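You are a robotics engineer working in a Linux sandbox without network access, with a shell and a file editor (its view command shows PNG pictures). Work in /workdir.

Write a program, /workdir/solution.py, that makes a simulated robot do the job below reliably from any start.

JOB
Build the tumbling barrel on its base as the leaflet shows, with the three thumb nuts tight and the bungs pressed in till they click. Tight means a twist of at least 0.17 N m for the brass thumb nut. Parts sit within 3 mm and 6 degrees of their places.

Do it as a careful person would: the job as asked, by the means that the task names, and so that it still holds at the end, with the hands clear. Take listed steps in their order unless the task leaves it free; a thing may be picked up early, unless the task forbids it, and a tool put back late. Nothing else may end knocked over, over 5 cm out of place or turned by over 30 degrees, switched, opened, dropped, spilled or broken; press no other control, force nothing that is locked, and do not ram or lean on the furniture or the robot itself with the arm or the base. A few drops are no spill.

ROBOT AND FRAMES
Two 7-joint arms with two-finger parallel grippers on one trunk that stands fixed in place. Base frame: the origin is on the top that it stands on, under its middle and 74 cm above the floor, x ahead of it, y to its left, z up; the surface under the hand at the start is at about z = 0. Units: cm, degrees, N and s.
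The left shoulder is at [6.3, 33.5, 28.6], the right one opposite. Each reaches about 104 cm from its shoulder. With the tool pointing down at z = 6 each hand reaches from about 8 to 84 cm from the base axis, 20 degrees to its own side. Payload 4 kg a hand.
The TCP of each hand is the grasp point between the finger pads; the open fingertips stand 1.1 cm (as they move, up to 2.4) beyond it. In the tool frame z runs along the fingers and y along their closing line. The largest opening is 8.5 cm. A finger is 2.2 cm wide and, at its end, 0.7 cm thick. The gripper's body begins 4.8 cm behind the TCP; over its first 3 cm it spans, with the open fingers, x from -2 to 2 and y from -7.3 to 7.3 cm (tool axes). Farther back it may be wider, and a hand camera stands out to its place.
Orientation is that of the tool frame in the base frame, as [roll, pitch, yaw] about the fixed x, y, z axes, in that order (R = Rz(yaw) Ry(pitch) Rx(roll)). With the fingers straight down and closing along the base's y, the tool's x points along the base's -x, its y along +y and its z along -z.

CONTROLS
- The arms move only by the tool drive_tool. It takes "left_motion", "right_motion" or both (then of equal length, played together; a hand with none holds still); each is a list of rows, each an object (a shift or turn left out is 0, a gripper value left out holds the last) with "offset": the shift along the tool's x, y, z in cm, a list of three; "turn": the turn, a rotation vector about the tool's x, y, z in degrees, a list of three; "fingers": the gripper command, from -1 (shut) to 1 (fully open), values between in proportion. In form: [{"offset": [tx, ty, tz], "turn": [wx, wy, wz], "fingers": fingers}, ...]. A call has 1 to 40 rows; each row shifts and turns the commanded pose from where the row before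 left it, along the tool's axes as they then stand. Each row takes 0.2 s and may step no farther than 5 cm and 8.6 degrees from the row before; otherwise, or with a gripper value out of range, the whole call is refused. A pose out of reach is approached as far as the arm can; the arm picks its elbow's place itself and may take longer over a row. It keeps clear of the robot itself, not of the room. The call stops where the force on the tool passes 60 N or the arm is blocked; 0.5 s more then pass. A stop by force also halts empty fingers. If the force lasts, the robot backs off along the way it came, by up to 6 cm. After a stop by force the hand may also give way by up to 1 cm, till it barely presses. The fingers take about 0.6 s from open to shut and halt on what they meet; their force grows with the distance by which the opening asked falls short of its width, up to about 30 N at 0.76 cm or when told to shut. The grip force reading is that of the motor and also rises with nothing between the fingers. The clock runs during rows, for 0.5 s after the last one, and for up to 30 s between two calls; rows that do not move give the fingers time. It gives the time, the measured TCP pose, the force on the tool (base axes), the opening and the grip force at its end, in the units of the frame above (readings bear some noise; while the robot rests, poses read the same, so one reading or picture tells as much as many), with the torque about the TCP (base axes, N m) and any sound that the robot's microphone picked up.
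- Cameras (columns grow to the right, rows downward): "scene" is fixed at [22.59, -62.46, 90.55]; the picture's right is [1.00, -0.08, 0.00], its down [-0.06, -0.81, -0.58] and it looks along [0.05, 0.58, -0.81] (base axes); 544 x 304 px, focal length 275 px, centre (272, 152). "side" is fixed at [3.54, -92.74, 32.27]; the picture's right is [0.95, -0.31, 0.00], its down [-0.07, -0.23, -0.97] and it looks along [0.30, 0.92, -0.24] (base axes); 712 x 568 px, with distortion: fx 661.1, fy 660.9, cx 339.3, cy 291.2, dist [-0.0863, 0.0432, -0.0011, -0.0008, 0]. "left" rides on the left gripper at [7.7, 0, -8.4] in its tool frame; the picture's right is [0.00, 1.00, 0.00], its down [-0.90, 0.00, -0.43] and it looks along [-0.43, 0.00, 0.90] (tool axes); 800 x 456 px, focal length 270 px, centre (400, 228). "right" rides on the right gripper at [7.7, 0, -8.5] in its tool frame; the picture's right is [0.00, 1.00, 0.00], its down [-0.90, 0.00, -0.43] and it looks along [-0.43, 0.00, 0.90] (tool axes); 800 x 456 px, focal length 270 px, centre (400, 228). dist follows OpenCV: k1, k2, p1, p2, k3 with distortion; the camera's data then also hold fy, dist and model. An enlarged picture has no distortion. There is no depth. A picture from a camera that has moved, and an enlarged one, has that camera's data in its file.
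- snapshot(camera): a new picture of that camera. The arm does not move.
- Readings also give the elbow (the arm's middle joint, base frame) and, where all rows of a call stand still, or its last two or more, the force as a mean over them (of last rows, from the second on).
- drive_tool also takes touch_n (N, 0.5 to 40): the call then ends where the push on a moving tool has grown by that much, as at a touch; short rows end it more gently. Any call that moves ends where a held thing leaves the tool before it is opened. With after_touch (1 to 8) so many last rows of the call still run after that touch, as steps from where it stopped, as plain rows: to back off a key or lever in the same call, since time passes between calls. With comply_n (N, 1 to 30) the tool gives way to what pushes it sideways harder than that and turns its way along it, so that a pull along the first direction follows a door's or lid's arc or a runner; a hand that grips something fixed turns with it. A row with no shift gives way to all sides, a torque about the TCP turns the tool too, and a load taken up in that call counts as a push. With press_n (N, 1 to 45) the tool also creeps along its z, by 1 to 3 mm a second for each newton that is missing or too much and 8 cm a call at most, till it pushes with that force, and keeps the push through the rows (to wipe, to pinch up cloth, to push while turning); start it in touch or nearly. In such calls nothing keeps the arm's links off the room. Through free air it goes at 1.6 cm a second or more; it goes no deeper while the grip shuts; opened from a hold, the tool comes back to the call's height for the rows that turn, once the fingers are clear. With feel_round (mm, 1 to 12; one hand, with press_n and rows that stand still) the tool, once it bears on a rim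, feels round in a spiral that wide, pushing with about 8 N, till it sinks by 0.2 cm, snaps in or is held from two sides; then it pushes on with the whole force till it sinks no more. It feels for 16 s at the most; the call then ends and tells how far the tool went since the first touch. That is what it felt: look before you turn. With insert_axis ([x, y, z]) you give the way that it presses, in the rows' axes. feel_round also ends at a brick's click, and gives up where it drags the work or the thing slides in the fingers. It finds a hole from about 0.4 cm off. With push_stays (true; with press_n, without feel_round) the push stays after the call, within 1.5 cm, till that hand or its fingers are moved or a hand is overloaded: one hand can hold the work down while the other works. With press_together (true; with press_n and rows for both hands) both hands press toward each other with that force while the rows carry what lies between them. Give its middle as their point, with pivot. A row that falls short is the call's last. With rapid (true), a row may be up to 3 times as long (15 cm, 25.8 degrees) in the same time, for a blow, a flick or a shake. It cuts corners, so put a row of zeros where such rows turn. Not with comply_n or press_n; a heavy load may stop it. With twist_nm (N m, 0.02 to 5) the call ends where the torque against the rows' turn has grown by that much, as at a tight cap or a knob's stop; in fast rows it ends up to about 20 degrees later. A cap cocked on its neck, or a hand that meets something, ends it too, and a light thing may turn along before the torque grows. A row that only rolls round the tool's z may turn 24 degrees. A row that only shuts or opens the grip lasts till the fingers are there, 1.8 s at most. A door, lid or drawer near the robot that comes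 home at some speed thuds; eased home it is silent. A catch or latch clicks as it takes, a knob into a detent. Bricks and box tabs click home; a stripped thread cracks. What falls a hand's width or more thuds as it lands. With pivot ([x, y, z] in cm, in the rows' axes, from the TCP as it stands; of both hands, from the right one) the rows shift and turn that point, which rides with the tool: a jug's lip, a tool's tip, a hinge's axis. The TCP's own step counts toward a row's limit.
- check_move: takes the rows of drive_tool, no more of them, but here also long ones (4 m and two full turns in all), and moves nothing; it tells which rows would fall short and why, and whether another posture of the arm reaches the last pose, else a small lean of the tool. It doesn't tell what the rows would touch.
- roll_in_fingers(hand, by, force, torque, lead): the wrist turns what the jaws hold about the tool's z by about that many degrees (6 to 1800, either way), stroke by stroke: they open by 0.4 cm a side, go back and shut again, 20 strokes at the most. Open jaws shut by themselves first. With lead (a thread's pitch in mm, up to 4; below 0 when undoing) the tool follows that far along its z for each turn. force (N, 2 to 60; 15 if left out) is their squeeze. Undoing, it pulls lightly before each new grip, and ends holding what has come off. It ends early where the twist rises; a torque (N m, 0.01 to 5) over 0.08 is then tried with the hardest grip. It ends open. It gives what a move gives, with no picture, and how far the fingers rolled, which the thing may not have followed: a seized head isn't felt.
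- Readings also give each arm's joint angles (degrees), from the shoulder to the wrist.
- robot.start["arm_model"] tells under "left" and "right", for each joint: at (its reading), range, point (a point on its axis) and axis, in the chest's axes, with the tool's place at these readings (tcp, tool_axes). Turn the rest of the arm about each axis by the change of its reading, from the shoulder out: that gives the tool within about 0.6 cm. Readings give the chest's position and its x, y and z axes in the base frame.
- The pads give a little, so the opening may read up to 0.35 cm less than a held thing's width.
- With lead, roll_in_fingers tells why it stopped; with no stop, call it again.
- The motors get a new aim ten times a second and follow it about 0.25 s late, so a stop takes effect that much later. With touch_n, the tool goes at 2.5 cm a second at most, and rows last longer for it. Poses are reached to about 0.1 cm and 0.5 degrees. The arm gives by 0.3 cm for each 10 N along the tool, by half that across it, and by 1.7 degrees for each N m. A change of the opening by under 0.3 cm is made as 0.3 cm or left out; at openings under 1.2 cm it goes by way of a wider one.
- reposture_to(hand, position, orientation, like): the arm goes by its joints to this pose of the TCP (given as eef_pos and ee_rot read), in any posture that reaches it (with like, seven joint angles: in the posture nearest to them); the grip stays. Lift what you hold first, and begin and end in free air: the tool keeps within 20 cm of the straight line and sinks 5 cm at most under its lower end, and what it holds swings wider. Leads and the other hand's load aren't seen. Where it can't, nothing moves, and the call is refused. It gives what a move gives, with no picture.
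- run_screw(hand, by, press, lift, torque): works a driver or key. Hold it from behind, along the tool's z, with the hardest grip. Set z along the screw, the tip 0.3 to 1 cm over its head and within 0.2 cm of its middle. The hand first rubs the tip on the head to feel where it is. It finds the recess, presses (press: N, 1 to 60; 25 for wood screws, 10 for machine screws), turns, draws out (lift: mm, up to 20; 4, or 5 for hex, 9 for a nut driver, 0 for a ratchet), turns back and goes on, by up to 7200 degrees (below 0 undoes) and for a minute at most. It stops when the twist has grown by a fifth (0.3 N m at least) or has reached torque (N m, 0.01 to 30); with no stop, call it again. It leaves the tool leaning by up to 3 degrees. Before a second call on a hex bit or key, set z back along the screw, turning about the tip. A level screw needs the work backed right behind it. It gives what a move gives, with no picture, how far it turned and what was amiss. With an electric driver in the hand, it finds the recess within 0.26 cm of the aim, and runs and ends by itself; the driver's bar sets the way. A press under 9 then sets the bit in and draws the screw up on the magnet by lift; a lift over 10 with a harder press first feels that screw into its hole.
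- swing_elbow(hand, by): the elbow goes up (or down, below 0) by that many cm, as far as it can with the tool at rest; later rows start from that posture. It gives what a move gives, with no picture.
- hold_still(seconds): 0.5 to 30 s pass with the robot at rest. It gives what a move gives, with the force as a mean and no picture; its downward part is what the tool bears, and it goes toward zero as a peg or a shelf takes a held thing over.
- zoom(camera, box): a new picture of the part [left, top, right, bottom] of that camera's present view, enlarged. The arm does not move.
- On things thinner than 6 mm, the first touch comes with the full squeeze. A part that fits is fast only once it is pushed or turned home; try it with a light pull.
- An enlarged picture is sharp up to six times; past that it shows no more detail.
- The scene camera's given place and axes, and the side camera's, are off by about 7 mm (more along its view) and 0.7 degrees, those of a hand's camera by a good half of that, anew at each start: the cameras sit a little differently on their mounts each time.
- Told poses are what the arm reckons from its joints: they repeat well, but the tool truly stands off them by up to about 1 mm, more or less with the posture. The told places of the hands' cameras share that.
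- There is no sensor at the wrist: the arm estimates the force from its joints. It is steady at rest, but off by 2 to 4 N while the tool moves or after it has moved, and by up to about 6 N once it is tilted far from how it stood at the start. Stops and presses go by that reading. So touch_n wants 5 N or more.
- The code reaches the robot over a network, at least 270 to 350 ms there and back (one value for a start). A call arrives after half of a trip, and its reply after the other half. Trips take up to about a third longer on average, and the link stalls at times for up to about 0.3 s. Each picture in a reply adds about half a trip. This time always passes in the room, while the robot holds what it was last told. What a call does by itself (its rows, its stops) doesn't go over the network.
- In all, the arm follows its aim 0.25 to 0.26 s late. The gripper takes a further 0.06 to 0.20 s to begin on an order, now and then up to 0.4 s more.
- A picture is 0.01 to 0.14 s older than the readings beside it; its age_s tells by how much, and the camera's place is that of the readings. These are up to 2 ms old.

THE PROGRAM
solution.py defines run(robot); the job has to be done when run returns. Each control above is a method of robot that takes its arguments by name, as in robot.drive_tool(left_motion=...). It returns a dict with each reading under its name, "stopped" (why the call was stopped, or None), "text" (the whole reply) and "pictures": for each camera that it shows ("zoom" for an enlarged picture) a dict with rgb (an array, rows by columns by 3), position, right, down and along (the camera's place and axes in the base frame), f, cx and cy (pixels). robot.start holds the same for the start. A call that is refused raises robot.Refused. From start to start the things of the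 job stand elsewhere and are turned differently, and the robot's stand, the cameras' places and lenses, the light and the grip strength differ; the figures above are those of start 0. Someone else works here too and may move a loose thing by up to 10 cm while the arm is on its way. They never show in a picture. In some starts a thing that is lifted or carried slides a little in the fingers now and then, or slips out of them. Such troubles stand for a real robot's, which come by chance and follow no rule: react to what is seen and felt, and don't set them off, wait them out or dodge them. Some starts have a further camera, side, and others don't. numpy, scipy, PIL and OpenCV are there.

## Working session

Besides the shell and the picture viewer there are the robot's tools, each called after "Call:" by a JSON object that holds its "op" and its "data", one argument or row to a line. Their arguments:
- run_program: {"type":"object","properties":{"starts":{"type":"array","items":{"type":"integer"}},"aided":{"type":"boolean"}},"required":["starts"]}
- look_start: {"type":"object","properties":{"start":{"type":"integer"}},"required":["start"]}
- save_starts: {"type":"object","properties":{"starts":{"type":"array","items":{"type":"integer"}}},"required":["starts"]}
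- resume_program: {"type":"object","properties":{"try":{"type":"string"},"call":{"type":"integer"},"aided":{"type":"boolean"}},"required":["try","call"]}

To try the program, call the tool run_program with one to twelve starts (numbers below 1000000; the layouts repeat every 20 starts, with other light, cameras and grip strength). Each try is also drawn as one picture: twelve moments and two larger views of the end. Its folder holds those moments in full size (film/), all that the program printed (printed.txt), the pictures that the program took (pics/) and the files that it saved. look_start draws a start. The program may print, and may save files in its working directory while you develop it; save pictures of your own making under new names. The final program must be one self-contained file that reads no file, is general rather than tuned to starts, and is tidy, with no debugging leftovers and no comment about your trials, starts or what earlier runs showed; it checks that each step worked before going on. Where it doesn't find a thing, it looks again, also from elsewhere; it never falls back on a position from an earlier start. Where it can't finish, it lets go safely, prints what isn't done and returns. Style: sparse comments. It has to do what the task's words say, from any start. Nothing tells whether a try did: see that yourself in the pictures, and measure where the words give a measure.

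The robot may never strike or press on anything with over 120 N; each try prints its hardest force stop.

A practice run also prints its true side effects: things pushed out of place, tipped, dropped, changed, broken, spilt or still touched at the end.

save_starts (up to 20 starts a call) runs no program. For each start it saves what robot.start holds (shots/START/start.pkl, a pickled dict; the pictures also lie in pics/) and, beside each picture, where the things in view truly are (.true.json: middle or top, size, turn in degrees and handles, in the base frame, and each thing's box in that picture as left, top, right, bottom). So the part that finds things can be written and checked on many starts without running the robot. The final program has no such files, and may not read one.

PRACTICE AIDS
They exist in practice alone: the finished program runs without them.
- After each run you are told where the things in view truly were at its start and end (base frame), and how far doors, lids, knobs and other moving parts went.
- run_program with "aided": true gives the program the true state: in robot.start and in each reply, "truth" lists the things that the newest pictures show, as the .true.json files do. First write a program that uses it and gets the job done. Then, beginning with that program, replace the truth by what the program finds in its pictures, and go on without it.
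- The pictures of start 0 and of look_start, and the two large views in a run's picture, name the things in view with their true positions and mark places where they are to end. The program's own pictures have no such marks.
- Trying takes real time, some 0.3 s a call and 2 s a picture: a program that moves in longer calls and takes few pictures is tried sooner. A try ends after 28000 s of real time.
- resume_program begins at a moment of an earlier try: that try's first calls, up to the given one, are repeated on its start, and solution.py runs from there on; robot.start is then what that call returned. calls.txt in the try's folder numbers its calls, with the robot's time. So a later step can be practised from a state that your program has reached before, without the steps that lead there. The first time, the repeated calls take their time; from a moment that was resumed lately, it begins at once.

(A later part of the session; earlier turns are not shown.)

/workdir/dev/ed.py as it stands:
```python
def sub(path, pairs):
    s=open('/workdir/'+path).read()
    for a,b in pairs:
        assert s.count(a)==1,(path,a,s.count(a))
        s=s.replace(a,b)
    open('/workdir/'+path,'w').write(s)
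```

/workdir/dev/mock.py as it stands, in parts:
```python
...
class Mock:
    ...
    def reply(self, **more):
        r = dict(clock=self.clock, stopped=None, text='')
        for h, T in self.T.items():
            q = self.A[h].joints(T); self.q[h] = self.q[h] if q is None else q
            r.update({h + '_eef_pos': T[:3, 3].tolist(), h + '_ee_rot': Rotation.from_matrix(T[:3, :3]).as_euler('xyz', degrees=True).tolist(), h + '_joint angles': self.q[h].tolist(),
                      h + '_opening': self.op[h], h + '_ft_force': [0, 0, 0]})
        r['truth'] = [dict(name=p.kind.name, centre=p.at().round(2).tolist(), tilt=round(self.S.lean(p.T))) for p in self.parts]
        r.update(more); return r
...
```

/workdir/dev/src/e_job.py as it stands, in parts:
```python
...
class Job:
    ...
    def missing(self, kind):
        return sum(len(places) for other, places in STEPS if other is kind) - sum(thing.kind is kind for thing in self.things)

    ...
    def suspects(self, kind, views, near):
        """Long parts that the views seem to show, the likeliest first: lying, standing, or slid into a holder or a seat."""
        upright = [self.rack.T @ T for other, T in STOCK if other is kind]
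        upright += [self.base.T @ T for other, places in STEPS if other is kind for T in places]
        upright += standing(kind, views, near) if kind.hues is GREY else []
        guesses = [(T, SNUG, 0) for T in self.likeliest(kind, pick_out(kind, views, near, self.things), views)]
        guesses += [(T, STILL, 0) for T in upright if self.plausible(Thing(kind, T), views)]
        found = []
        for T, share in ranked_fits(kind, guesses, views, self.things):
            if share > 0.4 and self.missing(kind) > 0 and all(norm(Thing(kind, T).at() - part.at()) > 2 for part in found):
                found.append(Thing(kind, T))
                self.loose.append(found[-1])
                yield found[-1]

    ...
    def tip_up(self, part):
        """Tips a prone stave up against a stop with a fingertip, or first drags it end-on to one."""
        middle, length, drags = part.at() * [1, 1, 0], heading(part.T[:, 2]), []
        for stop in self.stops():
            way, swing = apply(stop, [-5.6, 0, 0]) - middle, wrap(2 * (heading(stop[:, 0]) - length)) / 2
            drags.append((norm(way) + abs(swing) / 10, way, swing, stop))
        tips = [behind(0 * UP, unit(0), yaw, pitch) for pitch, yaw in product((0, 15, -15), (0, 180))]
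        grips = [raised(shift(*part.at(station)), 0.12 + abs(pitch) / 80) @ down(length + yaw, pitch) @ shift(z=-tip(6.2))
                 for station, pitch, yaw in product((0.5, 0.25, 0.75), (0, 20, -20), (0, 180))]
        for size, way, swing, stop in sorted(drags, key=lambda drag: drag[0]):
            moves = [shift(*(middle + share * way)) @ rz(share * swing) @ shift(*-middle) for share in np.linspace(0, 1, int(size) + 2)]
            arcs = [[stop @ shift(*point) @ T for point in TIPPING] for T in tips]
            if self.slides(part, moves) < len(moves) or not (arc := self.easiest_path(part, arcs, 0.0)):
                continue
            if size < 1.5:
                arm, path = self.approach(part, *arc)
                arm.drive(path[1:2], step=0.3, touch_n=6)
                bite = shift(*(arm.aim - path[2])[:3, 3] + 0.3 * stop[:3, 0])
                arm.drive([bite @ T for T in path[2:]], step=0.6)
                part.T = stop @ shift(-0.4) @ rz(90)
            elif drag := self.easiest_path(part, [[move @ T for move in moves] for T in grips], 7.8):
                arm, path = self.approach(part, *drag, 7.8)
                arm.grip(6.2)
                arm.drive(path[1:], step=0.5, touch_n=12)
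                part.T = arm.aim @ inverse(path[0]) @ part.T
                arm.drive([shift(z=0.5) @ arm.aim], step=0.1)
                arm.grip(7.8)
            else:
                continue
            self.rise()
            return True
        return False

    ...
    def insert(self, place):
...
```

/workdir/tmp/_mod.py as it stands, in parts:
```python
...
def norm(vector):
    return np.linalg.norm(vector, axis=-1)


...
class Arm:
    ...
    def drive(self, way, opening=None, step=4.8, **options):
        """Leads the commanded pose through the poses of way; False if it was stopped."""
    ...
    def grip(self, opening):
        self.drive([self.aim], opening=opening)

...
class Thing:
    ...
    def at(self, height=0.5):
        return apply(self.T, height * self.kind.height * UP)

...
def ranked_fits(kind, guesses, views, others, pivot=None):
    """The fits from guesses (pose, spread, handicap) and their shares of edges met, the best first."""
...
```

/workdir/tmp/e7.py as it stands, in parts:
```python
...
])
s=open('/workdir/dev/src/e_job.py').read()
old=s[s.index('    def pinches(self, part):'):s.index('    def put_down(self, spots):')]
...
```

```bash
cd /workdir; cat dev/src/d_view.py; cat dev/dbg.py dev/drop.py dev/topple.py mk.sh
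```

```text
# ---------------------------------------------------------------- pictures

WAYS, COARSE = 12, 6


class View:
    def __init__(self, arm, picture):
        self.arm, self.rgb = arm, np.asarray(picture['rgb'], np.float32)
        self.size = np.array(self.rgb.shape[1::-1])
        self.f, self.centre = picture['f'], np.array([picture['cx'], picture['cy']]) - 0.5
        self.told = shift(*picture['position'])
        self.told[:3, :3] = Rotation.from_matrix(np.array([picture['right'], picture['down'], picture['along']]).T).as_matrix()
        self.tool = self.told @ inverse(MOUNT)
        self.fingers = fingers(self.tool, arm.opening)
        self.tone, self.depths = np.log(self.rgb + 25), None

    @property
    def camera(self):
        return self.told @ self.arm.error

    def project(self, points, camera=None):
        seen = apply(inverse(self.camera if camera is None else camera), points)
        return self.centre + self.f * seen[..., :2] / np.maximum(seen[..., 2:], 1e-3)

    @property
    def eye(self):
        return self.camera[:3, 3]

    def rays(self, pixels):
        rays = np.insert((pixels - self.centre) / self.f, 2, 1, -1) @ self.camera[:3, :3].T
        return rays / norm(rays)[..., None]

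    def cast(self, pixel, z):
        """Where the ray through a pixel is at the height z."""
        ray = self.rays(pixel)
        return self.eye + ray * (z - self.eye[2]) / min(ray[2], -1e-3)

    def inside(self, pixels):
        return np.all((pixels > 4) & (pixels < self.size - 5), -1)

    def shows(self, points, things=()):
        shown = self.inside(self.project(points))
        for thing in [*self.fingers, *things]:
            shown[shown] = ~thing.hides(self.eye, points[shown])
        return shown

    def sound(self, things):
        """Notes on a coarse grid how far one can see before known things are in the way."""
        pixels = np.indices(self.size // COARSE + 1).T * COARSE
        ends = self.eye + 100 * self.rays(pixels.reshape(-1, 2))
        depths = 100 * np.min([thing.cuts(self.eye, ends) for thing in [*self.fingers, *things]], 0)
        self.depths = cv2.erode(depths.reshape(pixels.shape[:2]), np.ones((2, 2)), anchor=(0, 0))

    def pixel_of(self, points):
        return np.moveaxis(np.clip(self.project(points) + 0.5, 0, self.size - 1).astype(int), -1, 0)[::-1]

    def bare(self, points):
        """Which points are in the picture and in front of the known things."""
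        return self.inside(self.project(points)) & (norm(points - self.eye) + 0.1 < self.depths[tuple(self.pixel_of(points) // COARSE)])

    def outline(self, thing, others=()):
        """The visible samples of a thing's edges and their directions, in its own frame."""
        edges, eye = thing.kind.edges, apply(inverse(thing.T), self.eye)
        one, other = (np.sum(edges[:, i:i + 3] * (eye - edges[:, :3]), 1) > 0 for i in (6, 9))
        edges = edges[(one != other) | (one & (edges[:, 12] > 0))]
        edges = edges[self.shows(apply(thing.T, edges[:, :3]), {thing, *others})]
        return edges[:, :3], edges[:, 3:6]

    def across(self, points, directions):
        """The pixels of edge samples and the unit normals of the edges there."""
        pixels = self.project(points)
        along = self.project(points + 0.01 * directions) - pixels
        return pixels, along[..., ::-1] * [1, -1] / (norm(along)[..., None] + 1e-9)

    @cached_property
    def hues(self):
        return -np.diff(np.log(cv2.GaussianBlur(self.rgb, (0, 0), 0.8) + 10))

    def hues_at(self, points):
        return self.hues[tuple(self.pixel_of(points))]

    def tinted(self, kind, points):
        hues = self.hues_at(points) - self.arm.wood
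        return np.all((hues > kind.hues[0]) & (hues < kind.hues[1]), -1)

    def patches(self, kind):
        """The middle pixel and the area of each patch that has the kind's colour."""
        mask = cv2.inRange(self.hues - self.arm.wood, *kind.hues)
        mask = cv2.morphologyEx(mask, cv2.MORPH_CLOSE, np.ones((3, 3), np.uint8))
        _, _, stats, middles = cv2.connectedComponentsWithStats(mask)
        return [(middle, area) for middle, area in zip(middles[1:], stats[1:, 4]) if area > 20]

    @cached_property
    def contours(self):
        """Edge pixels, and the direction across them in steps of 180 / WAYS degrees."""
        soft = cv2.GaussianBlur(self.tone, (0, 0), 1.0)
        gx, gy = cv2.Sobel(soft, -1, 1, 0) * 125, cv2.Sobel(soft, -1, 0, 1) * 125
        floor = max(9, 2.2 * np.median(np.hypot(gx, gy).max(2)))
        on = cv2.Canny(gx.astype(np.int16), gy.astype(np.int16), floor, 2 * floor, L2gradient=True) > 0
        return on, np.angle(np.sum((gx + 1j * gy) ** 2, 2)) * WAYS / (2 * np.pi)

    @cached_property
    def gaps(self):
        on, way = self.contours
        return np.array([cv2.distanceTransform(np.uint8(~on | (abs((way - i + WAYS / 2) % WAYS - WAYS / 2) > 1.1)), cv2.DIST_L2, 3)
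                         for i in range(WAYS)])

    @cached_property
    def strokes(self):
        """The rays through both ends of each straight edge."""
        found = [cv2.HoughLinesP(np.uint8(gaps == 0), 1, np.radians(0.5), 20, minLineLength=30, maxLineGap=5) for gaps in self.gaps]
        return self.rays(np.concatenate([lines.reshape(-1, 2, 2) for lines in found if lines is not None]))

    def gap(self, pixels, normals):
        """How far the pixels are from an edge that runs their way."""
        way = np.round(np.arctan2(normals[..., 1], normals[..., 0]) * WAYS / np.pi).astype(int) % WAYS
        column, row = (np.clip(pixels[..., i] + 0.5, 0, self.size[i] - 1).astype(int) for i in (0, 1))
        return self.gaps[way, row, column]

    def nearest_edge(self, pixels, normals, slack):
        """The signed distance to the edge near each pixel, and how clear it is (0 to 1)."""
        steps = np.arange(-12, 12.1, 0.5)
        grid = (pixels[:, None, None] + normals[:, None, None] * steps[:, None, None]
                + normals[:, None, None, ::-1] * [1, -1] * np.arange(-2, 3)[:, None]).astype(np.float32)
        tones = cv2.remap(self.tone, grid.reshape(len(pixels), -1, 2), None, cv2.INTER_LINEAR, borderMode=cv2.BORDER_REPLICATE)
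        slope = 2 * norm(gaussian_filter1d(tones.reshape(*grid.shape[:3], 3).mean(2), 2, 1, order=1))
        before, here, after = slope[:, :-2], slope[:, 1:-1], slope[:, 2:]
        clear = np.where((here > before) & (here >= after), here ** 2 / (here ** 2 + 0.025 ** 2), 0)
        best = np.arange(len(pixels)), np.argmax(clear * here ** 0.3 * np.exp(-(steps[1:-1] / slack[:, None]) ** 2 / 8), 1)
        bend = np.minimum(before[best] - 2 * here[best] + after[best], -1e-6)
        return steps[1:-1][best[1]] + np.clip(0.25 * (before[best] - after[best]) / bend, -1, 1), clear[best]


def moves(points, pivot):
    """How the points shift with each cm and degree that the frame pivot moves: 6 x n x 3."""
    axes = pivot[:3, :3].T[:, None]
    return np.r_[axes + 0 * points, np.radians(np.cross(axes, points - pivot[:3, 3]))]


def moved(T, pivot, by):
    return pivot @ shift(*by[:3]) @ turn(by[3:]) @ inverse(pivot) @ T


def roam(thing, views, spread, others, pivot):
    """A random search, ever narrower, for the move that lays a thing's edges on those in the views."""
    random, tracks = np.random.default_rng(0), []
    for view in views:
        points, directions = view.outline(thing, others)
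        points = apply(thing.T, points)
        pixels, normals = view.across(points, directions @ thing.T[:3, :3].T)
        flow = (view.project(points + 0.01 * moves(points, pivot) * spread[:, None, None]) - pixels) * 100
        tracks.append((view, pixels, normals, flow))
    reach = np.median(np.concatenate([norm(norm(flow).T) for *_, flow in tracks] + [[1]]))
    trials = random.uniform(-1, 1, (2500, 6))
    for width in np.geomspace(0.25, min(0.06, 0.7 / reach), 7):
        score = sum(np.sum(1 / (1 + (view.gap(pixels + np.tensordot(trials, flow, 1), normals) / (1.2 + 0.4 * width * reach)) ** 2), 1)
                    for view, pixels, normals, flow in tracks) * (1 - 0.02 * np.sum(trials ** 2, 1))
        best = trials[np.argsort(-score)[:40]]
        trials = np.repeat(best, 15, 0) + random.normal(0, 1, (600, 6)) * random.uniform(0.2, 1, (600, 1)) * width
        trials = np.r_[best, trials + 0.6 * (random.permutation(trials) - random.permutation(trials)) * (random.random((600, 1)) < 0.4)]
        trials = np.clip(trials, -1.2, 1.2)
    return best[0] * spread


def fit(thing, views, spread, others=(), pivot=None):
    """The pose, within spread (cm and degrees in the frame pivot), at which a thing's edges meet those
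    in the views, and the share of them that do."""
    pivot, spread = placed(thing.at(), thing.T) if pivot is None else pivot, np.array(spread, float)
    others = [other for other in others if other is not thing]
    by, share = roam(thing, views, spread, others, pivot), 0.0
    for turn_ in range(6):
        T = moved(thing.T, pivot, by)
        if turn_ % 3 == 0:
            outlines = [(view, *view.outline(Thing(thing.kind, T), others)) for view in views]
        rows = []
        for view, points, directions in outlines:
            if len(points):
                points = apply(T, points)
                pixels, normals = view.across(points, directions @ T[:3, :3].T)
                slack = np.hypot(0.7, 0.025 * view.f / norm(points - view.eye))
                miss, clear = view.nearest_edge(pixels, normals, slack)
                slopes = np.sum((view.project(points + 0.01 * moves(points, pivot)) - pixels) * normals, 2).T * 100
                rows.append(np.c_[slopes * spread / slack[:, None], miss / slack, clear])
        if sum(map(len, rows)) < 15:
            return thing.T, 0.0
        slopes, miss, clear = np.split(np.concatenate(rows), [6, 7], 1)
        weight = clear / (1 + (miss / 1.5) ** 2) ** 2
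        by = by + spread * np.linalg.solve(slopes.T @ (weight * slopes) + 4 * np.eye(6), (slopes.T @ (weight * miss))[:, 0] - 4 * by / spread)
        share = weight.mean()
    return moved(thing.T, pivot, by), share


def ranked_fits(kind, guesses, views, others, pivot=None):
    """The fits from guesses (pose, spread, handicap) and their shares of edges met, the best first."""
    fits = []
    for T, spread, handicap in guesses:
        T, share = fit(Thing(kind, T), views, spread, others, pivot)
        sunk = max(0, -0.25 - apply(T, kind.corners)[:, 2].min())
        fits.append((T, share, share - handicap - 3 * sunk))
    return [found[:2] for found in sorted(fits, key=lambda found: -found[2])]


def best_fit(*clues):
    return next(iter(ranked_fits(*clues)), (None, 0.0))


def sweep(tops, views, yaws, corner=(5, -100), cells=(140, 320), pitch=0.5):
    """Lays edges that all lie at one height all over a grid. Gives how well they meet those in the views and their pose, best first."""
    grid, pad = np.dstack([*(np.reshape(corner, (2, 1, 1)) + pitch * np.indices(cells)), np.full(cells, tops[:, 2].mean())]), 70
    met, seen = np.zeros((WAYS, *cells), np.float32), np.full(cells, 0.3)
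    for view in views:
        shown = view.shows(grid.reshape(-1, 3)).reshape(cells)
        slack = 1.4 * pitch * view.f / norm(grid[shown] - view.eye)
        seen += shown
        for way in range(WAYS):
            met[way, shown] += np.exp(-(view.gap(*view.across(grid[shown], unit(way * 180 / WAYS))) / slack) ** 2)
    met = np.pad((met - 0.7 * met.mean(0)) / seen, ((0, 0), (pad, pad), (pad, pad))).astype(np.float32)
    scores = []
    for yaw in yaws:
        spots = np.round(apply(rz(yaw), tops[:, :3])[:, :2] / pitch).astype(int) + pad
        ways = np.round((heading(tops[:, 3:6].T) + yaw) * WAYS / 180).astype(int) % WAYS
        scores.append(sum(met[way, i:i + cells[0], j:j + cells[1]] for way, (i, j) in zip(ways, spots)) / len(tops))
    best, which = np.max(scores, 0), np.argmax(scores, 0)
    for i, j in sorted(np.argwhere(best == cv2.dilate(best, np.ones((9, 9)))), key=lambda cell: -best[tuple(cell)]):
        yield best[i, j], shift(*grid[i, j, :2]) @ rz(yaws[which[i, j]])


def crossing(kind, views, near):
    """Where the rays through the kind's patches meet that pass closest to a point; None without two of them."""
    rows = []
    for view in views:
        offs = [np.eye(3) - np.outer(ray, ray) for ray in (view.rays(pixel) for pixel, _ in view.patches(kind))]
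        off = min(offs, key=lambda off: norm(off @ (near - view.eye)), default=None)
        if offs and norm(off @ (near - view.eye)) < kind.radius + 2:
            rows.append(np.c_[off, off @ view.eye])
    if len(rows) > 1:
        return np.linalg.lstsq(*np.hsplit(np.concatenate(rows), [3]), rcond=None)[0][:, 0]


def edges_met(view, points, directions, slack):
    """How well the view bears out each edge sample in space, and whether the sample is bare."""
    bare = view.bare(points)
    return bare * np.exp(-(view.gap(*view.across(points, directions)) * norm(points - view.eye) / view.f / slack) ** 2), bare


def stray_lines(kind, views, things):
    """The ends of straight edges in space that the views agree on, beside the kind's colour and on none of the things."""
    lines = []
    for one, other in combinations(views, 2):
        planes = np.cross(*other.strokes.transpose(1, 0, 2))
        ends = one.eye + (planes @ (other.eye - one.eye) / (one.strokes @ planes.T + 1e-12))[..., None] * one.strokes[:, :, None]
        ends = ends.transpose(0, 2, 1, 3)
        sights = ends.mean(2) - other.eye
        between = np.sum(np.cross(other.strokes[:, 0], sights) * np.cross(sights, other.strokes[:, 1]), 2) > 0
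        spans, heights = norm(ends[:, :, 1] - ends[:, :, 0]), ends[..., 2]
        lines.append(ends[between & (spans > 2.5) & (spans < 1.1 * kind.height) & (heights.min(2) > 0.15) & (heights.max(2) < 17)])
    lines = np.concatenate(lines)
    points, spans = np.linspace(lines[:, 0], lines[:, 1], 9), lines[:, 1] - lines[:, 0]
    met, shown, found = 0, 0, []
    for view in views:
        here, bare = edges_met(view, points, spans + 0 * points, 0.15)
        side = np.cross(spans, points - view.eye)
        side *= 0.3 / norm(side)[..., None]
        met += np.sum(here * np.where(view.tinted(kind, points + side) | view.tinted(kind, points - side), 1, 0.4), 0)
        shown += bare.sum(0)
    for i in np.argsort((15 - met) / np.maximum(shown, 27) * norm(spans) ** 0.5)[:600]:
        if (len(found) < 40 and all(norm(points[4, i] - line.mean(0)) > 0.5 for line in found)
                and any(all(thing.distance([point]) > 0.25 for thing in things) for point in points[1::3, i])):
            found.append(lines[i])
    return found


def stray_points(kind, views, near):
    """Points in space that have the kind's colour wherever they are bare."""
    points = near * [1, 1, 0] + np.random.default_rng(0).uniform((-25, -25, 0), (25, 25, 13), (400000, 3))
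    votes = sum(view.bare(points) * np.where(view.tinted(kind, points), 1, -9) for view in views)
    return points[votes > 1]


def likeness(kind, poses, views, slack):
    """For many poses of a kind's middle, how well the views bear out its edges and its colour."""
    edges, met, shown = kind.edges[::len(kind.edges) // 70 | 1].copy(), 0, 0
    edges[:, 2] -= kind.height / 2
    for view in views:
        eyes = np.einsum('mji,mj->mi', poses[:, :3, :3], view.eye - poses[:, :3, 3])
        one, other = (eyes @ edges[:, i:i + 3].T > np.sum(edges[:, i:i + 3] * edges[:, :3], 1) for i in (6, 9))
        pose, sample = np.nonzero((one != other) | (one & (edges[:, 12] > 0)))
        arms, directions = (np.einsum('kij,kj->ki', poses[pose, :3, :3], edges[sample, i:i + 3]) for i in (0, 3))
        here, bare = edges_met(view, poses[pose, :3, 3] + arms, directions, slack)
        tinted = view.tinted(kind, poses[pose, :3, 3] + 0.7 * arms)
        met += np.bincount(pose, here * (0.4 + 0.6 * tinted) + 0.4 * bare * tinted, len(poses))
        shown += np.bincount(pose, bare, len(poses))
    return met / (shown + 30)


def hone(kind, poses, views, slacks):
    """A random search from many poses of a kind's middle: the best likeness and the pose of the part there."""
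    random = np.random.default_rng(0)
    for slack in slacks:
        score = likeness(kind, poses, views, slack)
        best = poses[np.argsort(-score)[:10]]
        poses = np.r_[best, np.repeat(best, 15, 0) @ many(*random.normal(0, slack, (2, 150, 3)) * [[[0.5, 0.5, 0.8]], [[5, 5, 15]]])]
    return score.max(), best[0] @ shift(z=-kind.height / 2)


def scatter(kind, points, views):
    """Searches for a part that lies anyhow at some of the points."""
    random = np.random.default_rng(0)
    for _ in range(8 if len(points) else 0):
        poses = many(random.choice(points, 1200), Rotation.from_quat(random.normal(size=(1200, 4))).as_rotvec(degrees=True))
        yield hone(kind, poses, views, np.geomspace(1.3, 0.2, 10))


def pick_out(kind, views, near, things):
    """Searches for a long part by its colour or along stray lines."""
    if kind is VANE:
        yield from scatter(kind, stray_points(kind, views, near), views)
    random, corners = np.random.default_rng(0), kind.solids[0].corners - kind.height / 2 * UP
    for (a, b), axis in product(stray_lines(kind, views, things), (2, 0)):
        if (play := np.ptp(corners[:, axis]) - norm(b - a)) > -0.5 or axis == 2:
            offsets, spins = -random.choice(corners, 300), random.uniform(0, 360, (300, 1)) * UP
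            offsets[:, axis] = random.uniform(-0.5, 0.5, 300) * play
            poses = placed((a + b) / 2, along(b - a)) @ many(0 * offsets, spins) @ ry(45 * axis - 90) @ many(offsets, 0 * spins)
            yield hone(kind, poses, views, (0.5, 0.35, 0.2))


def standing(kind, views, near):
    """Searches for a part that stands upright, by its top."""
    for foot in (0, 0.7):
        tops = kind.edges[(kind.edges[:, 2] == kind.height) & (kind.edges[:, 5] == 0)] + foot * np.eye(13)[2]
        found = sweep(tops, views, range(0, kind.turns.step, 15), near[:2] - 15, (200, 200), 0.15)
        yield from (raised(T, foot) for score, T in islice(found, 8) if score > 0.4)


def calibrate(arm, views, base, others):
    """Finds how the camera truly sits on the hand, and the base, from views of the base and of the open fingers.
    Returns whether the views agree."""
    marks, seen = np.array([[*corner, 1.5] for corner in polygon(6, 6)]), []
    for view in views:
        T, _ = max((fit(Thing(BASE, raised(base.T, z)), [view], (1.8, 1.8, 0.7, 0.6, 0.6, 5), others, base.T) for z in (0, -1.1, 1.1)),
                   key=lambda found: found[1])
        T, share = fit(Thing(BASE, T), [view], (0.1, 0.1, 0.3, 1, 1, 0.5), others, T)
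        if share > 0.52:
            seen.append((view, view.project(apply(T, marks))))
    if len(seen) < 4:
        return False
    first, tips = arm.first_view, [(0, y, tip(WIDE)) for y in (-4.26, 4.26)]
    first.fingers = []
    T, share = fit(Thing(PADS, first.tool), [first], (1.2, 1.2, 1.7, 0.1, 0.1, 1), pivot=first.tool)
    pads, weight = first.project(apply(T, tips)), 2 * (share > 0.65)

    def poses(x):
        return shift(*x[:3]) @ turn(x[3:6]), base.T @ shift(*x[6:8]) @ rz(x[8])

    def misses(x):
        error, T = poses(x)
        return np.r_[x / 4, weight * (first.project(apply(first.tool, tips), first.told @ error) - pads).ravel(),
                     np.ravel([view.project(apply(T, marks), view.told @ error) - pixels for view, pixels in seen])]

    found = least_squares(misses, np.zeros(9), loss='soft_l1')
    arm.error, base.T = poses(found.x)
    return np.abs(found.fun[9:]).mean() < 1.2

import pickle as _pk, time as _time, traceback as _tb
np.set_printoptions(suppress=True, precision=2, linewidth=250)
_TRUTH, _CALLS, _TAG, _JOB = [None], [0], [''], [None]
def _wrap(robot):
    for name in ('drive_tool', 'reposture_to', 'roll_in_fingers', 'snapshot', 'zoom', 'hold_still'):
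        def make(f, name):
            def g(**kw):
                r = f(**kw)
                _CALLS[0] += 1
                if 'truth' in r: _TRUTH[0] = r['truth']
                if 'clock' in r and name not in ('snapshot', 'zoom'):
                    h = kw.get('hand') or ('left' if 'left_motion' in kw else 'right')
                    extra = [l[:110] for l in r['text'].split('\n') if not l.startswith(('left_', 'right_', 'chest', 'clock', 'left joints', 'right joints', 'truth', 'head pan', 'stops so far'))]
                    opts = {k: v for k, v in kw.items() if k not in ('insert_axis', 'left_motion', 'right_motion', 'hand', 'position', 'orientation', 'like')}
                    _log('  #%d %.0f %s %s' % (_CALLS[0], r['clock'], h[0], name[:5]), len(kw.get(h + '_motion', [])), opts or '', np.array(r[h + '_eef_pos']), np.array(r[h + '_ee_rot']), 'F', np.array(r[h + '_ft_force']), 'op', r[h + '_opening'], 'q', np.round(r[h + '_joint angles']).astype(int), extra or '', r.get('stopped') or '')
                return r
            return g
        setattr(robot, name, make(getattr(robot, name), name))
def _log(*a):
    with open('log.txt', 'a') as f: print(*a, file=f)
def _dump(name, d):
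    with open(name, 'ab') as f: _pk.dump(d, f)
_vi = View.__init__
def _vinit(self, arm, picture):
    _vi(self, arm, picture)
    d = {k: v for k, v in picture.items() if k != 'rgb'}
    job = _JOB[0]
    d.update(png=cv2.imencode('.jpg', np.asarray(picture['rgb'])[:, :, ::-1], [cv2.IMWRITE_JPEG_QUALITY, 96, cv2.IMWRITE_JPEG_SAMPLING_FACTOR, cv2.IMWRITE_JPEG_SAMPLING_FACTOR_444])[1],
             hand=arm.name, opening=arm.opening, tag=_TAG[0], truth=_TRUTH[0], call=_CALLS[0], error=arm.error, T=arm.T, holds=list(arm.holds) if arm.load else None, load=(arm.load.kind.name, arm.load.T) if arm.load else None, wood=arm.wood,
             world={k: [(t.kind.name, t.T) for t in getattr(job, k)] for k in ('fixed', 'built', 'loose')} if job else None)
    self.call = _CALLS[0]
    _dump('views.pkl', d)
View.__init__ = _vinit
def _pose(T): return '%s yaw %.1f lean %.1f' % (T[:3, 3], heading(T[:, 0]), lean(T))
def _true(kind, T):
    if not _TRUTH[0]: return ''
    c = apply(T, [0, 0, kind.height / 2])
    t = min((t for t in _TRUTH[0] if kind.name in t['name']), key=lambda t: norm(np.array(t['centre']) - c), default=None)
    return 'ERR %s tilt %s' % (c - t['centre'], t['tilt']) if t and norm(np.array(t['centre']) - c) < 4 else ''
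_fit, _best, _depth = fit, ranked_fits, [0]
def fit(thing, views, spread, others=(), pivot=None):
    T, share = _fit(thing, views, spread, others, pivot)
    _dump('fits.pkl', dict(calls=[v.call for v in views], kind=thing.kind.name, T0=thing.T, spread=spread, T=T, share=share, pivot=pivot, tag=_TAG[0], errors=[v.arm.error for v in views],
                           others=[(o.kind.name, o.T) for o in others if o is not thing]))
    if _depth[0]: _SH.append(share)
    elif _TAG[0] != 'calibrate': _log('    fit', [v.call for v in views], _TAG[0], thing.kind.name, '%.2f' % share, _pose(T), 'moved', T[:3, 3] - thing.T[:3, 3], _true(thing.kind, T))
    return T, share
_SH = []
def ranked_fits(kind, guesses, views, others, pivot=None):
    _depth[0] += 1; _SH.clear()
    out = _best(kind, guesses, views, others, pivot); T, share = out[0] if out else (None, 0.0)
    _depth[0] -= 1
    _log('    best', [v.call for v in views], _TAG[0], kind.name, '%.2f' % share, np.array(_SH[:8]), *([_pose(T), 'moved', T[:3, 3] - guesses[0][0][:3, 3], _true(kind, T)] if guesses else []))
    return out
def _trace(name):
    f = getattr(Job, name)
    def g(self, *a, **k):
        old, _TAG[0], _JOB[0] = _TAG[0], name, self
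        show = lambda x: x.name if isinstance(x, (Kind, Arm)) else x.kind.name + ' ' + _pose(x.T) if isinstance(x, Thing) else _pose(x) if isinstance(x, np.ndarray) and x.shape == (4, 4) else ''
        if name not in ('watch',): _log('>' if name != 'mount' else '=====', name, *map(show, a), 'cpu %.0f' % _time.process_time())
        try:
            r = f(self, *a, **k)
            if name == 'calibrate': _log('  error', self.arm.error[:3, 3], rotation(self.arm.error), 'base', _pose(self.base.T), self.arm.wood, r)
            if name in ('examine', 'restage', 'shove', 'tip_up'): _log('  ->', name, bool(r), 'cpu %.0f' % _time.process_time())
            if name == 'survey': _log('  loose', [(t.kind.name, t.T[:2, 3].round(1).tolist()) for t in self.loose[13:]])
            if name == 'watch': _log('  watch off', (r[0].tool @ self.arm.load.T)[:3, 3] - r[1][:3, 3], 'rot', rotation(r[0].tool @ self.arm.load.T @ inverse(r[1])))
            return r
        except (Setback, Trouble) as e:
            _log('!!!', name, type(e).__name__, e); raise
        finally:
            _TAG[0] = old
    setattr(Job, name, g)
for _n in ('survey', 'calibrate', 'measure_rack', 'examine', 'take', 'restage', 'put_down', 'watch', 'insert', 'settle', 'fasten', 'check', 'mount', 'shove', 'tip_up', 'approach'):
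    if hasattr(Job, _n): _trace(_n)
_search = Job.search
def _s(self, kind, points):
    _log('> search', kind.name, points, 'cpu %.0f' % _time.process_time()); _TAG[0] = 'search'
    yield from _search(self, kind, points)
Job.search = _s
_run = run
def run(robot):
    _wrap(robot)
    try:
        _run(robot)
    finally:
        if _TRUTH[0]: _log('ALL', [(t['name'][-5:], t['centre'], t['tilt']) for t in _TRUTH[0]])

_P = dict(axle=0.5, vane=0.35, stave=0.3, tube=0.35, plate=0.5, nut=0.25, bung=0.25)
_run2, _mount, _N = run, Job.mount, [0]
def _go_on(self, kind, place):
    _N[0] += 1
    if _CALLS[0] > 1300: raise Trouble('call cap')
    try:
        _mount(self, kind, place)
    except Trouble as e:
        print('GAVE UP', kind.name, e); _log('GAVE UP', kind.name, e, [(t['centre'], t['tilt']) for t in _TRUTH[0] or [] if kind.name in t['name']])
        raise
Job.mount = _go_on
def run(robot):
    rng = np.random.default_rng(int(abs(robot.start['pictures']['scene']['position'][0]) * 1e4) + 1)
    f, seen = robot.drive_tool, set()
    def g(**kw):
        job = _JOB[0]
        if _CALLS[0] > 1600: raise SystemExit('call cap')
        key = 'left_motion' if 'left_motion' in kw else 'right_motion'
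        rows = kw[key]
        if job and job.arm.load and len(kw) == 1 and len(rows) > 5 and _TAG[0] == 'insert' and _N[0] not in seen:
            seen.add(_N[0])
            if rng.random() < _P[job.arm.load.kind.name]:
                k = int(rng.integers(1, len(rows)))
                rows = rows[:k + 2] + [{} for _ in range(max(0, k + 2 - len(rows)))]
                rows[k]['fingers'] = float((job.arm.opening + 0.8) / 4.26 - 1)
                _log('DROPPED', job.arm.load.kind.name, 'row', k, 'of', len(kw[key]))
                f(**{key: rows})
                r = f(**{key: [{}, {}, {'fingers': -1}, {}, {}]})
                r['stopped'] = 'dropped'
                return r
        return f(**kw)
    robot.drive_tool = g
    _run2(robot)

# dev overlay: lays a stave prone somewhere, then mounts it
def run(robot):
    _wrap(robot)
    rng = np.random.default_rng(int(abs(robot.start['pictures']['scene']['position'][0]) * 1e4) + 1)
    job = Job(robot); _JOB[0] = job
    job.survey(40)
    f = robot.drive_tool
    def g(**kw):
        if _CALLS[0] > 230: raise SystemExit('call cap')
        return f(**kw)
    robot.drive_tool = g
    place = STEPS[2][1][0]
    job.fetch(STAVE, place)
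    arm, G = job.arm, inverse(job.arm.holds[0])
    for _ in range(3000):
        goal = job.station @ shift(rng.uniform(-25, 25), rng.uniform(-35, 35)) @ rz(rng.uniform(0, 360))
        lying = goal @ shift(0, 0.8, 0.4) @ rx(-90)
        if goal[0, 3] > 14 and job.clearance(apply(lying, STAVE.edges[:, :3])) > 1.5 and job.cost(arm, goal @ G, 3, None, 15, 1) < 3 and job.cost(arm, goal @ shift(y=5) @ G, 3, None, 15, 1) < 3 and job.route(goal @ G):
            break
    job.move(shift(z=2) @ goal @ G)
    arm.drive([shift(z=0.15) @ goal @ G], step=0.5, touch_n=8)
    job.let_go(); arm.grip(2.5)
    arm.drive([goal @ shift(y=3, z=0.6) @ G, goal @ shift(y=5, z=3) @ G], step=0.5)
    job.rise()
    part = Thing(STAVE, lying); part.doubted = True; job.loose.append(part)
    _log('TOPPLED')
    try:
        job.mount(STAVE, place)
        print('done')
    except Trouble as e: print('GAVE UP', e)
    _log('ALL', [(t['name'][-5:], t['centre'], t['tilt']) for t in _TRUTH[0] or [] if 'stave' in t['name']])
#!/bin/bash
cd /workdir
cat dev/src/*.py "$@" > solution.py && python3 -m py_compile solution.py && wc -l solution.py
```

```bash
cd /workdir; cp -r dev/src bak/src7; cat > tmp/e1.py <<'EOF'
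import sys; sys.path.insert(0,'dev')
from ed import sub
sub('dev/src/e_job.py',[
("""        found = []
        for T, share in ranked_fits(kind, guesses, views, self.things):
            if share > 0.4 and self.missing(kind) > 0 and all(norm(Thing(kind, T).at() - part.at()) > 2 for part in found):
                found.append(Thing(kind, T))
""","""        found = []
        for T, share in ranked_fits(kind, guesses, views, self.things):
            known = [part.at() for part in found + self.things if part.kind is kind]
            if share > 0.4 and self.missing(kind) > 0 and all(norm(Thing(kind, T).at() - middle) > 1.6 for middle in known):
                found.append(Thing(kind, T))
"""),
("0.3 * stop[:3, 0])", "0.45 * stop[:3, 0])"),
("product((0, 15, -15), (0, 180))]\n        grips", "product((15, -15, 0), (0, 180))]\n        grips"),
("""                arm.grip(6.2)
                arm.drive(path[1:], step=0.5, touch_n=12)
""","""                arm.grip(6.1)
                arm.drive(path[1:], step=0.5, touch_n=20)
"""),
])
EOF
python3 tmp/e1.py; grep -n "tip_up\|approach\|#" runs/039_start26/log.txt | sed -n 38,75p | cut -c1-260
```

```text
57:  #54 136 l drive 13 {'touch_n': 12} [ 17.07 -11.72   2.11] [179.9  -0.2 -99.3] F [-1.  -0.1  3. ] op 6.32 q [ 50  51 -41 103  47  44 -17] ['stopped in row 1 (left hand): the held thing left the tool; the commanded pose is now the measured one'] stopped in 
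58:  #55 137 l drive 5  [ 17.13 -11.74   2.35] [179.9  -0.1 -99.2] F [-0.7 -0.3  0.4] op 6.19 q [ 50  51 -41 102  46  45 -16] ['stopped in row 3 (left hand): the held thing left the tool; the commanded pose is now the measured one'] stopped in row 3 (left hand
59:  #56 138 l drive 1  [ 17.14 -11.75   2.36] [179.9  -0.1 -99.2] F [-0.9 -0.1  0.2] op 7.79 q [ 50  51 -41 102  46  45 -16]  
60:  #57 139 l drive 2  [ 17.09 -11.69   4.38] [179.9  -0.2 -99.2] F [-2.   1.2  0.1] op 7.79 q [ 49  49 -43 102  44  47 -15]  
61:  #58 141 l drive 4  [ 17.12 -11.68  21.95] [179.9  -0.3 -99.2] F [-0.1  1.5 -1.2] op 7.79 q [ 43  36 -55  90  30  70  -3]  
62:  #59 142 l drive 2  [ 17.1  -11.69  27.03] [179.9  -0.2 -99.2] F [-0.4  1.2  0. ] op 7.79 q [ 42  33 -56  84  27  78  -1]  
63:  #60 146 l repos 0  [ 17.17 -11.7   27.01] [179.9  -0.1 -99.2] F [-1.   3.   0.4] op 7.79 q [74 23 -2 85  1 72 23]  
64:  -> tip_up True cpu 15
66:  #61 150 l drive 15  [ 17.14 -11.8   12.82] [-180.     0.2    0.2] F [-0.8  0.9  0.2] op 8.51 q [ 89  33  20  99 -14  51 -63]  
67:  #63 156 l drive 22  [ 17.14 -11.78  12.83] [ 180.     0.1 -150.2] F [-1.7  0.1  0.5] op 8.51 q [ 62  34 -22  98  16  51  60]  
72:> tip_up stave [ 16.28 -16.67   0.2 ] yaw -8.8 lean 89.5 cpu 17
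73:> approach stave [ 16.28 -16.67   0.2 ] yaw -8.8 lean 89.5 left   cpu 17
74:  #66 161 l drive 9  [ 16.7  -14.26   4.71] [-179.9    0.2  -99. ] F [-0.4  1.2  1.4] op 7.79 q [74 42 -5 98  5 40 17]  
75:  #67 163 l drive 6 {'touch_n': 8} [ 16.71 -14.25   1.94] [-179.9    0.2  -99.1] F [-1.8 -1.5  0. ] op 7.79 q [74 46 -4 98  6 37 17]  
76:  #68 164 l drive 1  [ 16.72 -14.27   2.01] [-179.9    0.   -99.1] F [-2.5 -1.9  2.8] op 6.35 q [74 45 -5 98  6 37 17]  
77:  #69 166 l drive 12 {'touch_n': 12} [ 17.34 -14.24   2.25] [-179.7   -0.1 -124.4] F [-1.5  1.6  5. ] op 6.41 q [ 69  46 -12  98  14  37  36] ['stopped in row 5 (left hand): the held thing left the tool; the commanded pose is now the measured one'] stopped 
78:  #70 167 l drive 5  [ 17.34 -14.19   2.38] [ 179.9   -0.1 -124.6] F [-1.3  0.  -1.4] op 6.19 q [ 69  46 -12  98  14  38  36] ['stopped in row 5 (left hand): the held thing left the tool; the commanded pose is now the measured one'] stopped in row 5 (left h
79:  #71 169 l drive 1  [ 17.3  -14.22   2.4 ] [ 179.9   -0.1 -124.6] F [-1.6 -0.5 -1.2] op 7.79 q [ 69  46 -12  98  14  38  36]  
80:  #72 170 l drive 2  [ 17.32 -14.13   4.42] [ 179.9   -0.1 -124.6] F [-1.1  2.1 -0.9] op 7.79 q [ 68  44 -13  98  13  40  37]  
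81:  #73 172 l drive 4  [ 17.34 -14.15  22.05] [-179.9   -0.3 -124.6] F [-1.   2.5  0.1] op 7.79 q [ 65  29 -18  86   9  66  40]  
82:  -> tip_up True cpu 17
84:  #74 174 l drive 6  [ 18.71 -12.17  12.96] [ 179.9    0.1 -150. ] F [-0.7  0.8  0.8] op 8.48 q [ 60  35 -21  96  15  52  62]  
85:  #76 180 l drive 22  [ 18.73 -12.17  12.99] [179.8   0.1  -0.2] F [0.1 1.1 0.8] op 8.48 q [ 86  33  18  98 -13  51 -62]  
90:> tip_up stave [ 15.97 -16.52   0.27] yaw -31.0 lean 89.5 cpu 19
91:> approach stave [ 15.97 -16.52   0.27] yaw -31.0 lean 89.5 left   cpu 19
92:  #79 187 l drive 18  [ 18.63 -12.21   4.83] [ 179.9    0.1 -121.2] F [-0.6  1.4  2.2] op 7.79 q [ 65  42 -15 100  15  40  34]  
93:  #80 189 l drive 6 {'touch_n': 8} [ 18.56 -12.23   1.98] [ 179.8    0.1 -121.2] F [ 1.4 -0.2  1.3] op 7.79 q [ 66  45 -14 101  16  36  33]  
94:  #81 190 l drive 1  [ 18.56 -12.24   2.04] [ 179.9    0.1 -121.2] F [ 0.8 -0.4  3.4] op 6.35 q [ 66  45 -14 101  16  36  33]  
95:  #82 192 l drive 8 {'touch_n': 12} [ 20.14 -12.71   2.47] [-179.5   -0.1 -145.4] F [-0.6 -0.4  0.5] op 6.05 q [ 60  46 -20 100  24  38  52] ['stopped in row 5 (left hand): the held thing left the tool; the commanded pose is now the measured one'] stopped i
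96:  #83 194 l drive 5  [ 20.07 -12.57   2.71] [-179.7    0.  -145.4] F [-1.3  0.4  0.8] op 6.25 q [ 60  46 -20 100  24  38  52]  
97:  #84 195 l drive 1  [ 20.08 -12.57   2.7 ] [-179.7    0.  -145.4] F [-1.2  0.4  0.8] op 7.85 q [ 60  46 -20 100  24  38  52]  
98:  #85 197 l drive 3  [ 20.08 -12.61   4.75] [-179.7    0.  -145.4] F [-2.9 -0.4 -2.6] op 7.85 q [ 59  44 -22  99  23  41  53]  
99:  #86 198 l drive 4  [ 20.06 -12.64  21.77] [-179.6    0.  -145.4] F [0.2 0.2 0.1] op 7.85 q [ 54  30 -29  87  16  66  59]  
100:  -> tip_up True cpu 19
102:  #87 200 l drive 4  [ 20.09 -12.6   13.07] [ 179.8    0.  -149.9] F [ 0.  -0.1  0.5] op 8.51 q [ 55  37 -28  94  20  54  60]  
103:  #88 201 l drive 1  [ 20.15 -12.71  13.27] [ 179.8    0.  -149.9] F [0.1 1.5 1.3] op 8.51 q [ 55  37 -28  94  20  54  60]  
104:  #90 207 l drive 22  [ 20.15 -12.75  13.31] [-180.    -0.2    0.1] F [-1.5 -0.2  1.4] op 8.51 q [ 81  34  13  95  -9  52 -65]  
109:> tip_up stave [ 15.84 -15.88   0.27] yaw -52.6 lean 89.3 cpu 20
```

```bash
cd /workdir; cat > tmp/e1.py <<'EOF'
import sys; sys.path.insert(0,'dev')
from ed import sub
sub('dev/src/e_job.py',[
("""                arm.grip(6.1)
                arm.drive(path[1:], step=0.5, touch_n=20)
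""","""                arm.grip(6.2)
                for T in path[1:]:
                    if not arm.drive([T], step=0.5, touch_n=20) and 'left the tool' not in arm.reply['text']:
                        break
"""),
])
EOF
python3 tmp/e1.py; ./mk.sh dev/dbg.py dev/topple.py
```

```text
1852 solution.py
```

Call:
{"op": "run_program", "data": {
  "starts": [21,25,26,28],
  "aided": true
}}

```text
start 21: the program crashed; ended at 617 s after 231 calls; force stops 0; side effects: none; picture: runs/040_start21/film.png
truly, at the start (base frame, cm): wooden stave middle [26.5, -12.0, 5.6], turned -90.0 degrees; wooden stave middle [30.5, -12.0, 5.6], turned -90.0 degrees; wooden stave middle [34.5, -12.0, 5.6], turned -90.0 degrees; wooden stave middle [38.5, -12.0, 5.6], turned -90.0 degrees; wooden stave middle [42.5, -12.0, 5.6], turned -90.0 degrees; wooden stave middle [46.5, -12.0, 5.6], turned -90.0 degrees; blue vane middle [26.5, -2.5, 5.5], turned -90.0 degrees; blue vane middle [31.0, -2.5, 5.5], turned -90.0 degrees; blue vane middle [35.5, -2.5, 5.5], turned -90.0 degrees; six-sided axle middle [44.0, -2.5, 7.6], turned -90.0 degrees; spacer tube middle [29.5, 4.4, 5.6], turned -90.0 degrees; spacer tube middle [36.5, 4.4, 5.6], turned -90.0 degrees; spacer tube middle [43.5, 4.4, 5.6], turned -90.0 degrees; green end plate middle [22.4, -56.4, 1.9], turned -65.0 degrees; brass thumb nut middle [39.7, -68.5, 0.8], turned 93.0 degrees; orange bung middle [61.4, -57.0, 1.2], turned 146.0 degrees
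truly, at the end (base frame, cm): wooden stave middle [26.5, -12.0, 5.6], turned -90.0 degrees; wooden stave middle [30.5, -12.0, 5.6], turned -90.0 degrees; wooden stave middle [34.5, -12.0, 5.6], turned -90.0 degrees; wooden stave middle [38.5, -12.0, 5.6], turned -90.0 degrees; wooden stave middle [42.5, -12.0, 5.6], turned -90.0 degrees; wooden stave middle [36.9, -66.8, 0.4], turned -90.0 degrees; blue vane middle [26.5, -2.5, 5.5], turned -90.0 degrees; blue vane middle [31.0, -2.5, 5.5], turned -90.0 degrees; blue vane middle [35.5, -2.5, 5.5], turned -90.0 degrees; six-sided axle middle [44.0, -2.5, 7.6], turned -90.0 degrees; spacer tube middle [29.5, 4.4, 5.6], turned -90.0 degrees; spacer tube middle [36.5, 4.4, 5.6], turned -90.0 degrees; spacer tube middle [43.5, 4.4, 5.6], turned -90.0 degrees; green end plate middle [22.4, -56.4, 1.9], turned -65.0 degrees; brass thumb nut middle [43.1, -67.4, 0.8], turned 75.0 degrees; orange bung middle [61.4, -57.0, 1.2], turned 146.0 degrees
stave: it slipped out of the fingers
call cap

start 25: the program crashed; ended at 673 s after 231 calls; force stops 0; side effects: none; picture: runs/040_start25/film.png
truly, at the start (base frame, cm): wooden stave middle [26.5, 18.0, 5.6], turned -90.0 degrees; wooden stave middle [30.5, 18.0, 5.6], turned -90.0 degrees; wooden stave middle [34.5, 18.0, 5.6], turned -90.0 degrees; wooden stave middle [38.5, 18.0, 5.6], turned -90.0 degrees; wooden stave middle [42.5, 18.0, 5.6], turned -90.0 degrees; wooden stave middle [46.5, 18.0, 5.6], turned -90.0 degrees; blue vane middle [26.5, 27.5, 5.5], turned -90.0 degrees; blue vane middle [31.0, 27.5, 5.5], turned -90.0 degrees; blue vane middle [35.5, 27.5, 5.5], turned -90.0 degrees; six-sided axle middle [44.0, 27.5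, 7.6], turned -90.0 degrees; spacer tube middle [29.5, 34.4, 5.6], turned -90.0 degrees; spacer tube middle [36.5, 34.4, 5.6], turned -90.0 degrees; spacer tube middle [43.5, 34.4, 5.6], turned -90.0 degrees; green end plate middle [27.0, -23.6, 1.9], turned 176.0 degrees; brass thumb nut middle [63.0, -27.1, 0.8], turned 7.0 degrees; orange bung middle [49.7, 1.0, 1.2], turned -91.0 degrees
truly, at the end (base frame, cm): wooden stave middle [26.5, 18.0, 5.6], turned -90.0 degrees; wooden stave middle [30.5, 18.0, 5.6], turned -90.0 degrees; wooden stave middle [34.5, 18.0, 5.6], turned -90.0 degrees; wooden stave middle [38.5, 18.0, 5.6], turned -90.0 degrees; wooden stave middle [42.5, 18.0, 5.6], turned -90.0 degrees; wooden stave middle [55.5, 35.1, 0.4], turned -88.0 degrees; blue vane middle [26.5, 27.5, 5.5], turned -90.0 degrees; blue vane middle [31.0, 27.5, 5.5], turned -90.0 degrees; blue vane middle [35.5, 27.5, 5.5], turned -90.0 degrees; six-sided axle middle [44.0, 27.5, 7.6], turned -90.0 degrees; spacer tube middle [29.5, 34.4, 5.6], turned -90.0 degrees; spacer tube middle [36.5, 34.4, 5.6], turned -90.0 degrees; spacer tube middle [43.5, 34.4, 5.6], turned -90.0 degrees; green end plate middle [27.0, -23.6, 1.9], turned 176.0 degrees; brass thumb nut middle [63.0, -27.1, 0.8], turned 7.0 degrees; orange bung middle [49.7, 1.0, 1.2], turned -91.0 degrees
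call cap

start 26: the program crashed; ended at 101 s after 38 calls; force stops 0; side effects: none; picture: runs/040_start26/film.png
truly, at the start (base frame, cm): wooden stave middle [26.5, 8.0, 5.6], turned -90.0 degrees; wooden stave middle [30.5, 8.0, 5.6], turned -90.0 degrees; wooden stave middle [34.5, 8.0, 5.6], turned -90.0 degrees; wooden stave middle [38.5, 8.0, 5.6], turned -90.0 degrees; wooden stave middle [42.5, 8.0, 5.6], turned -90.0 degrees; wooden stave middle [46.5, 8.0, 5.6], turned -90.0 degrees; blue vane middle [26.5, 17.5, 5.5], turned -90.0 degrees; blue vane middle [31.0, 17.5, 5.5], turned -90.0 degrees; blue vane middle [35.5, 17.5, 5.5], turned -90.0 degrees; six-sided axle middle [44.0, 17.5, 7.6], turned -90.0 degrees; spacer tube middle [29.5, 24.4, 5.6], turned -90.0 degrees; spacer tube middle [36.5, 24.4, 5.6], turned -90.0 degrees; spacer tube middle [43.5, 24.4, 5.6], turned -90.0 degrees; green end plate middle [23.0, -31.4, 1.9], turned 3.0 degrees; brass thumb nut middle [60.3, -43.8, 0.8], turned 153.0 degrees; orange bung middle [56.5, -56.5, 1.2], turned 33.0 degrees
truly, at the end (base frame, cm): wooden stave middle [26.5, 8.0, 5.6], turned -90.0 degrees; wooden stave middle [30.5, 8.0, 5.6], turned -90.0 degrees; wooden stave middle [34.5, 8.0, 5.6], turned -90.0 degrees; wooden stave middle [38.5, 8.0, 5.6], turned -90.0 degrees; wooden stave middle [42.5, 8.0, 5.6], turned -90.0 degrees; wooden stave middle [15.0, -20.6, 1.4], turned -34.0 degrees; blue vane middle [26.5, 17.5, 5.5], turned -90.0 degrees; blue vane middle [31.0, 17.5, 5.5], turned -90.0 degrees; blue vane middle [35.5, 17.5, 5.5], turned -90.0 degrees; six-sided axle middle [44.0, 17.5, 7.6], turned -90.0 degrees; spacer tube middle [29.5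, 24.4, 5.6], turned -90.0 degrees; spacer tube middle [36.5, 24.4, 5.6], turned -90.0 degrees; spacer tube middle [43.5, 24.4, 5.6], turned -90.0 degrees; green end plate middle [23.0, -31.4, 1.9], turned 3.0 degrees; brass thumb nut middle [60.3, -43.8, 0.8], turned 153.0 degrees; orange bung middle [56.5, -56.5, 1.2], turned 33.0 degrees
Traceback (most recent call last):
  File "solution.py", line 1841, in run
    job.move(shift(z=2) @ goal @ G)
    ~~~~~~~~^^^^^^^^^^^^^^^^^^^^^^^
  File "solution.py", line 1031, in move
    self.arm.go(*way, way[-1] if self.arm.load else T, opening=opening)
    ~~~~~~~~~~~^^^^^^^^^^^^^^^^^^^^^^^^^^^^^^^^^^^^^^^^^^^^^^^^^^^^^^^^
  File "solution.py", line 218, in go
    free = self.drive(way, **options)
  File "solution.py", line 200, in drive
    self.feel_load()
    ~~~~~~~~~~~~~~^^
  File "solution.py", line 206, in feel_load
    raise Setback('it slipped out of the fingers')
<run_path>.Setback: it slipped out of the fingers

start 28: the program ran to its end; ended at 505 s after 181 calls; force stops 0; side effects: none; picture: runs/040_start28/film.png
truly, at the start (base frame, cm): wooden stave middle [21.5, 8.0, 5.6], turned -90.0 degrees; wooden stave middle [25.5, 8.0, 5.6], turned -90.0 degrees; wooden stave middle [29.5, 8.0, 5.6], turned -90.0 degrees; wooden stave middle [33.5, 8.0, 5.6], turned -90.0 degrees; wooden stave middle [37.5, 8.0, 5.6], turned -90.0 degrees; wooden stave middle [41.5, 8.0, 5.6], turned -90.0 degrees; blue vane middle [21.5, 17.5, 5.5], turned -90.0 degrees; blue vane middle [26.0, 17.5, 5.5], turned -90.0 degrees; blue vane middle [30.5, 17.5, 5.5], turned -90.0 degrees; six-sided axle middle [39.0, 17.5, 7.6], turned -90.0 degrees; spacer tube middle [24.5, 24.4, 5.6], turned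 -90.0 degrees; spacer tube middle [31.5, 24.4, 5.6], turned -90.0 degrees; spacer tube middle [38.5, 24.4, 5.6], turned -90.0 degrees; green end plate middle [26.8, -33.1, 1.9], turned 97.0 degrees; brass thumb nut middle [51.1, -35.2, 0.8], turned 47.0 degrees; orange bung middle [47.6, -55.5, 1.2], turned -34.0 degrees
truly, at the end (base frame, cm): wooden stave middle [21.5, 8.0, 5.6], turned -90.0 degrees; wooden stave middle [25.5, 8.0, 5.6], turned -90.0 degrees; wooden stave middle [29.5, 8.0, 5.6], turned -90.0 degrees; wooden stave middle [33.5, 8.0, 5.6], turned -90.0 degrees; wooden stave middle [37.5, 8.0, 5.6], turned -90.0 degrees; wooden stave middle [37.1, -10.0, 5.8], turned -90.0 degrees; blue vane middle [21.5, 17.5, 5.5], turned -90.0 degrees; blue vane middle [26.0, 17.5, 5.5], turned -90.0 degrees; blue vane middle [30.5, 17.5, 5.5], turned -90.0 degrees; six-sided axle middle [39.0, 17.5, 7.6], turned -90.0 degrees; spacer tube middle [24.5, 24.4, 5.6], turned -90.0 degrees; spacer tube middle [31.5, 24.4, 5.6], turned -90.0 degrees; spacer tube middle [38.5, 24.4, 5.6], turned -90.0 degrees; green end plate middle [26.8, -33.1, 1.9], turned 97.0 degrees; brass thumb nut middle [51.1, -35.2, 0.8], turned 47.0 degrees; orange bung middle [47.6, -55.5, 1.2], turned -34.0 degrees
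done
```

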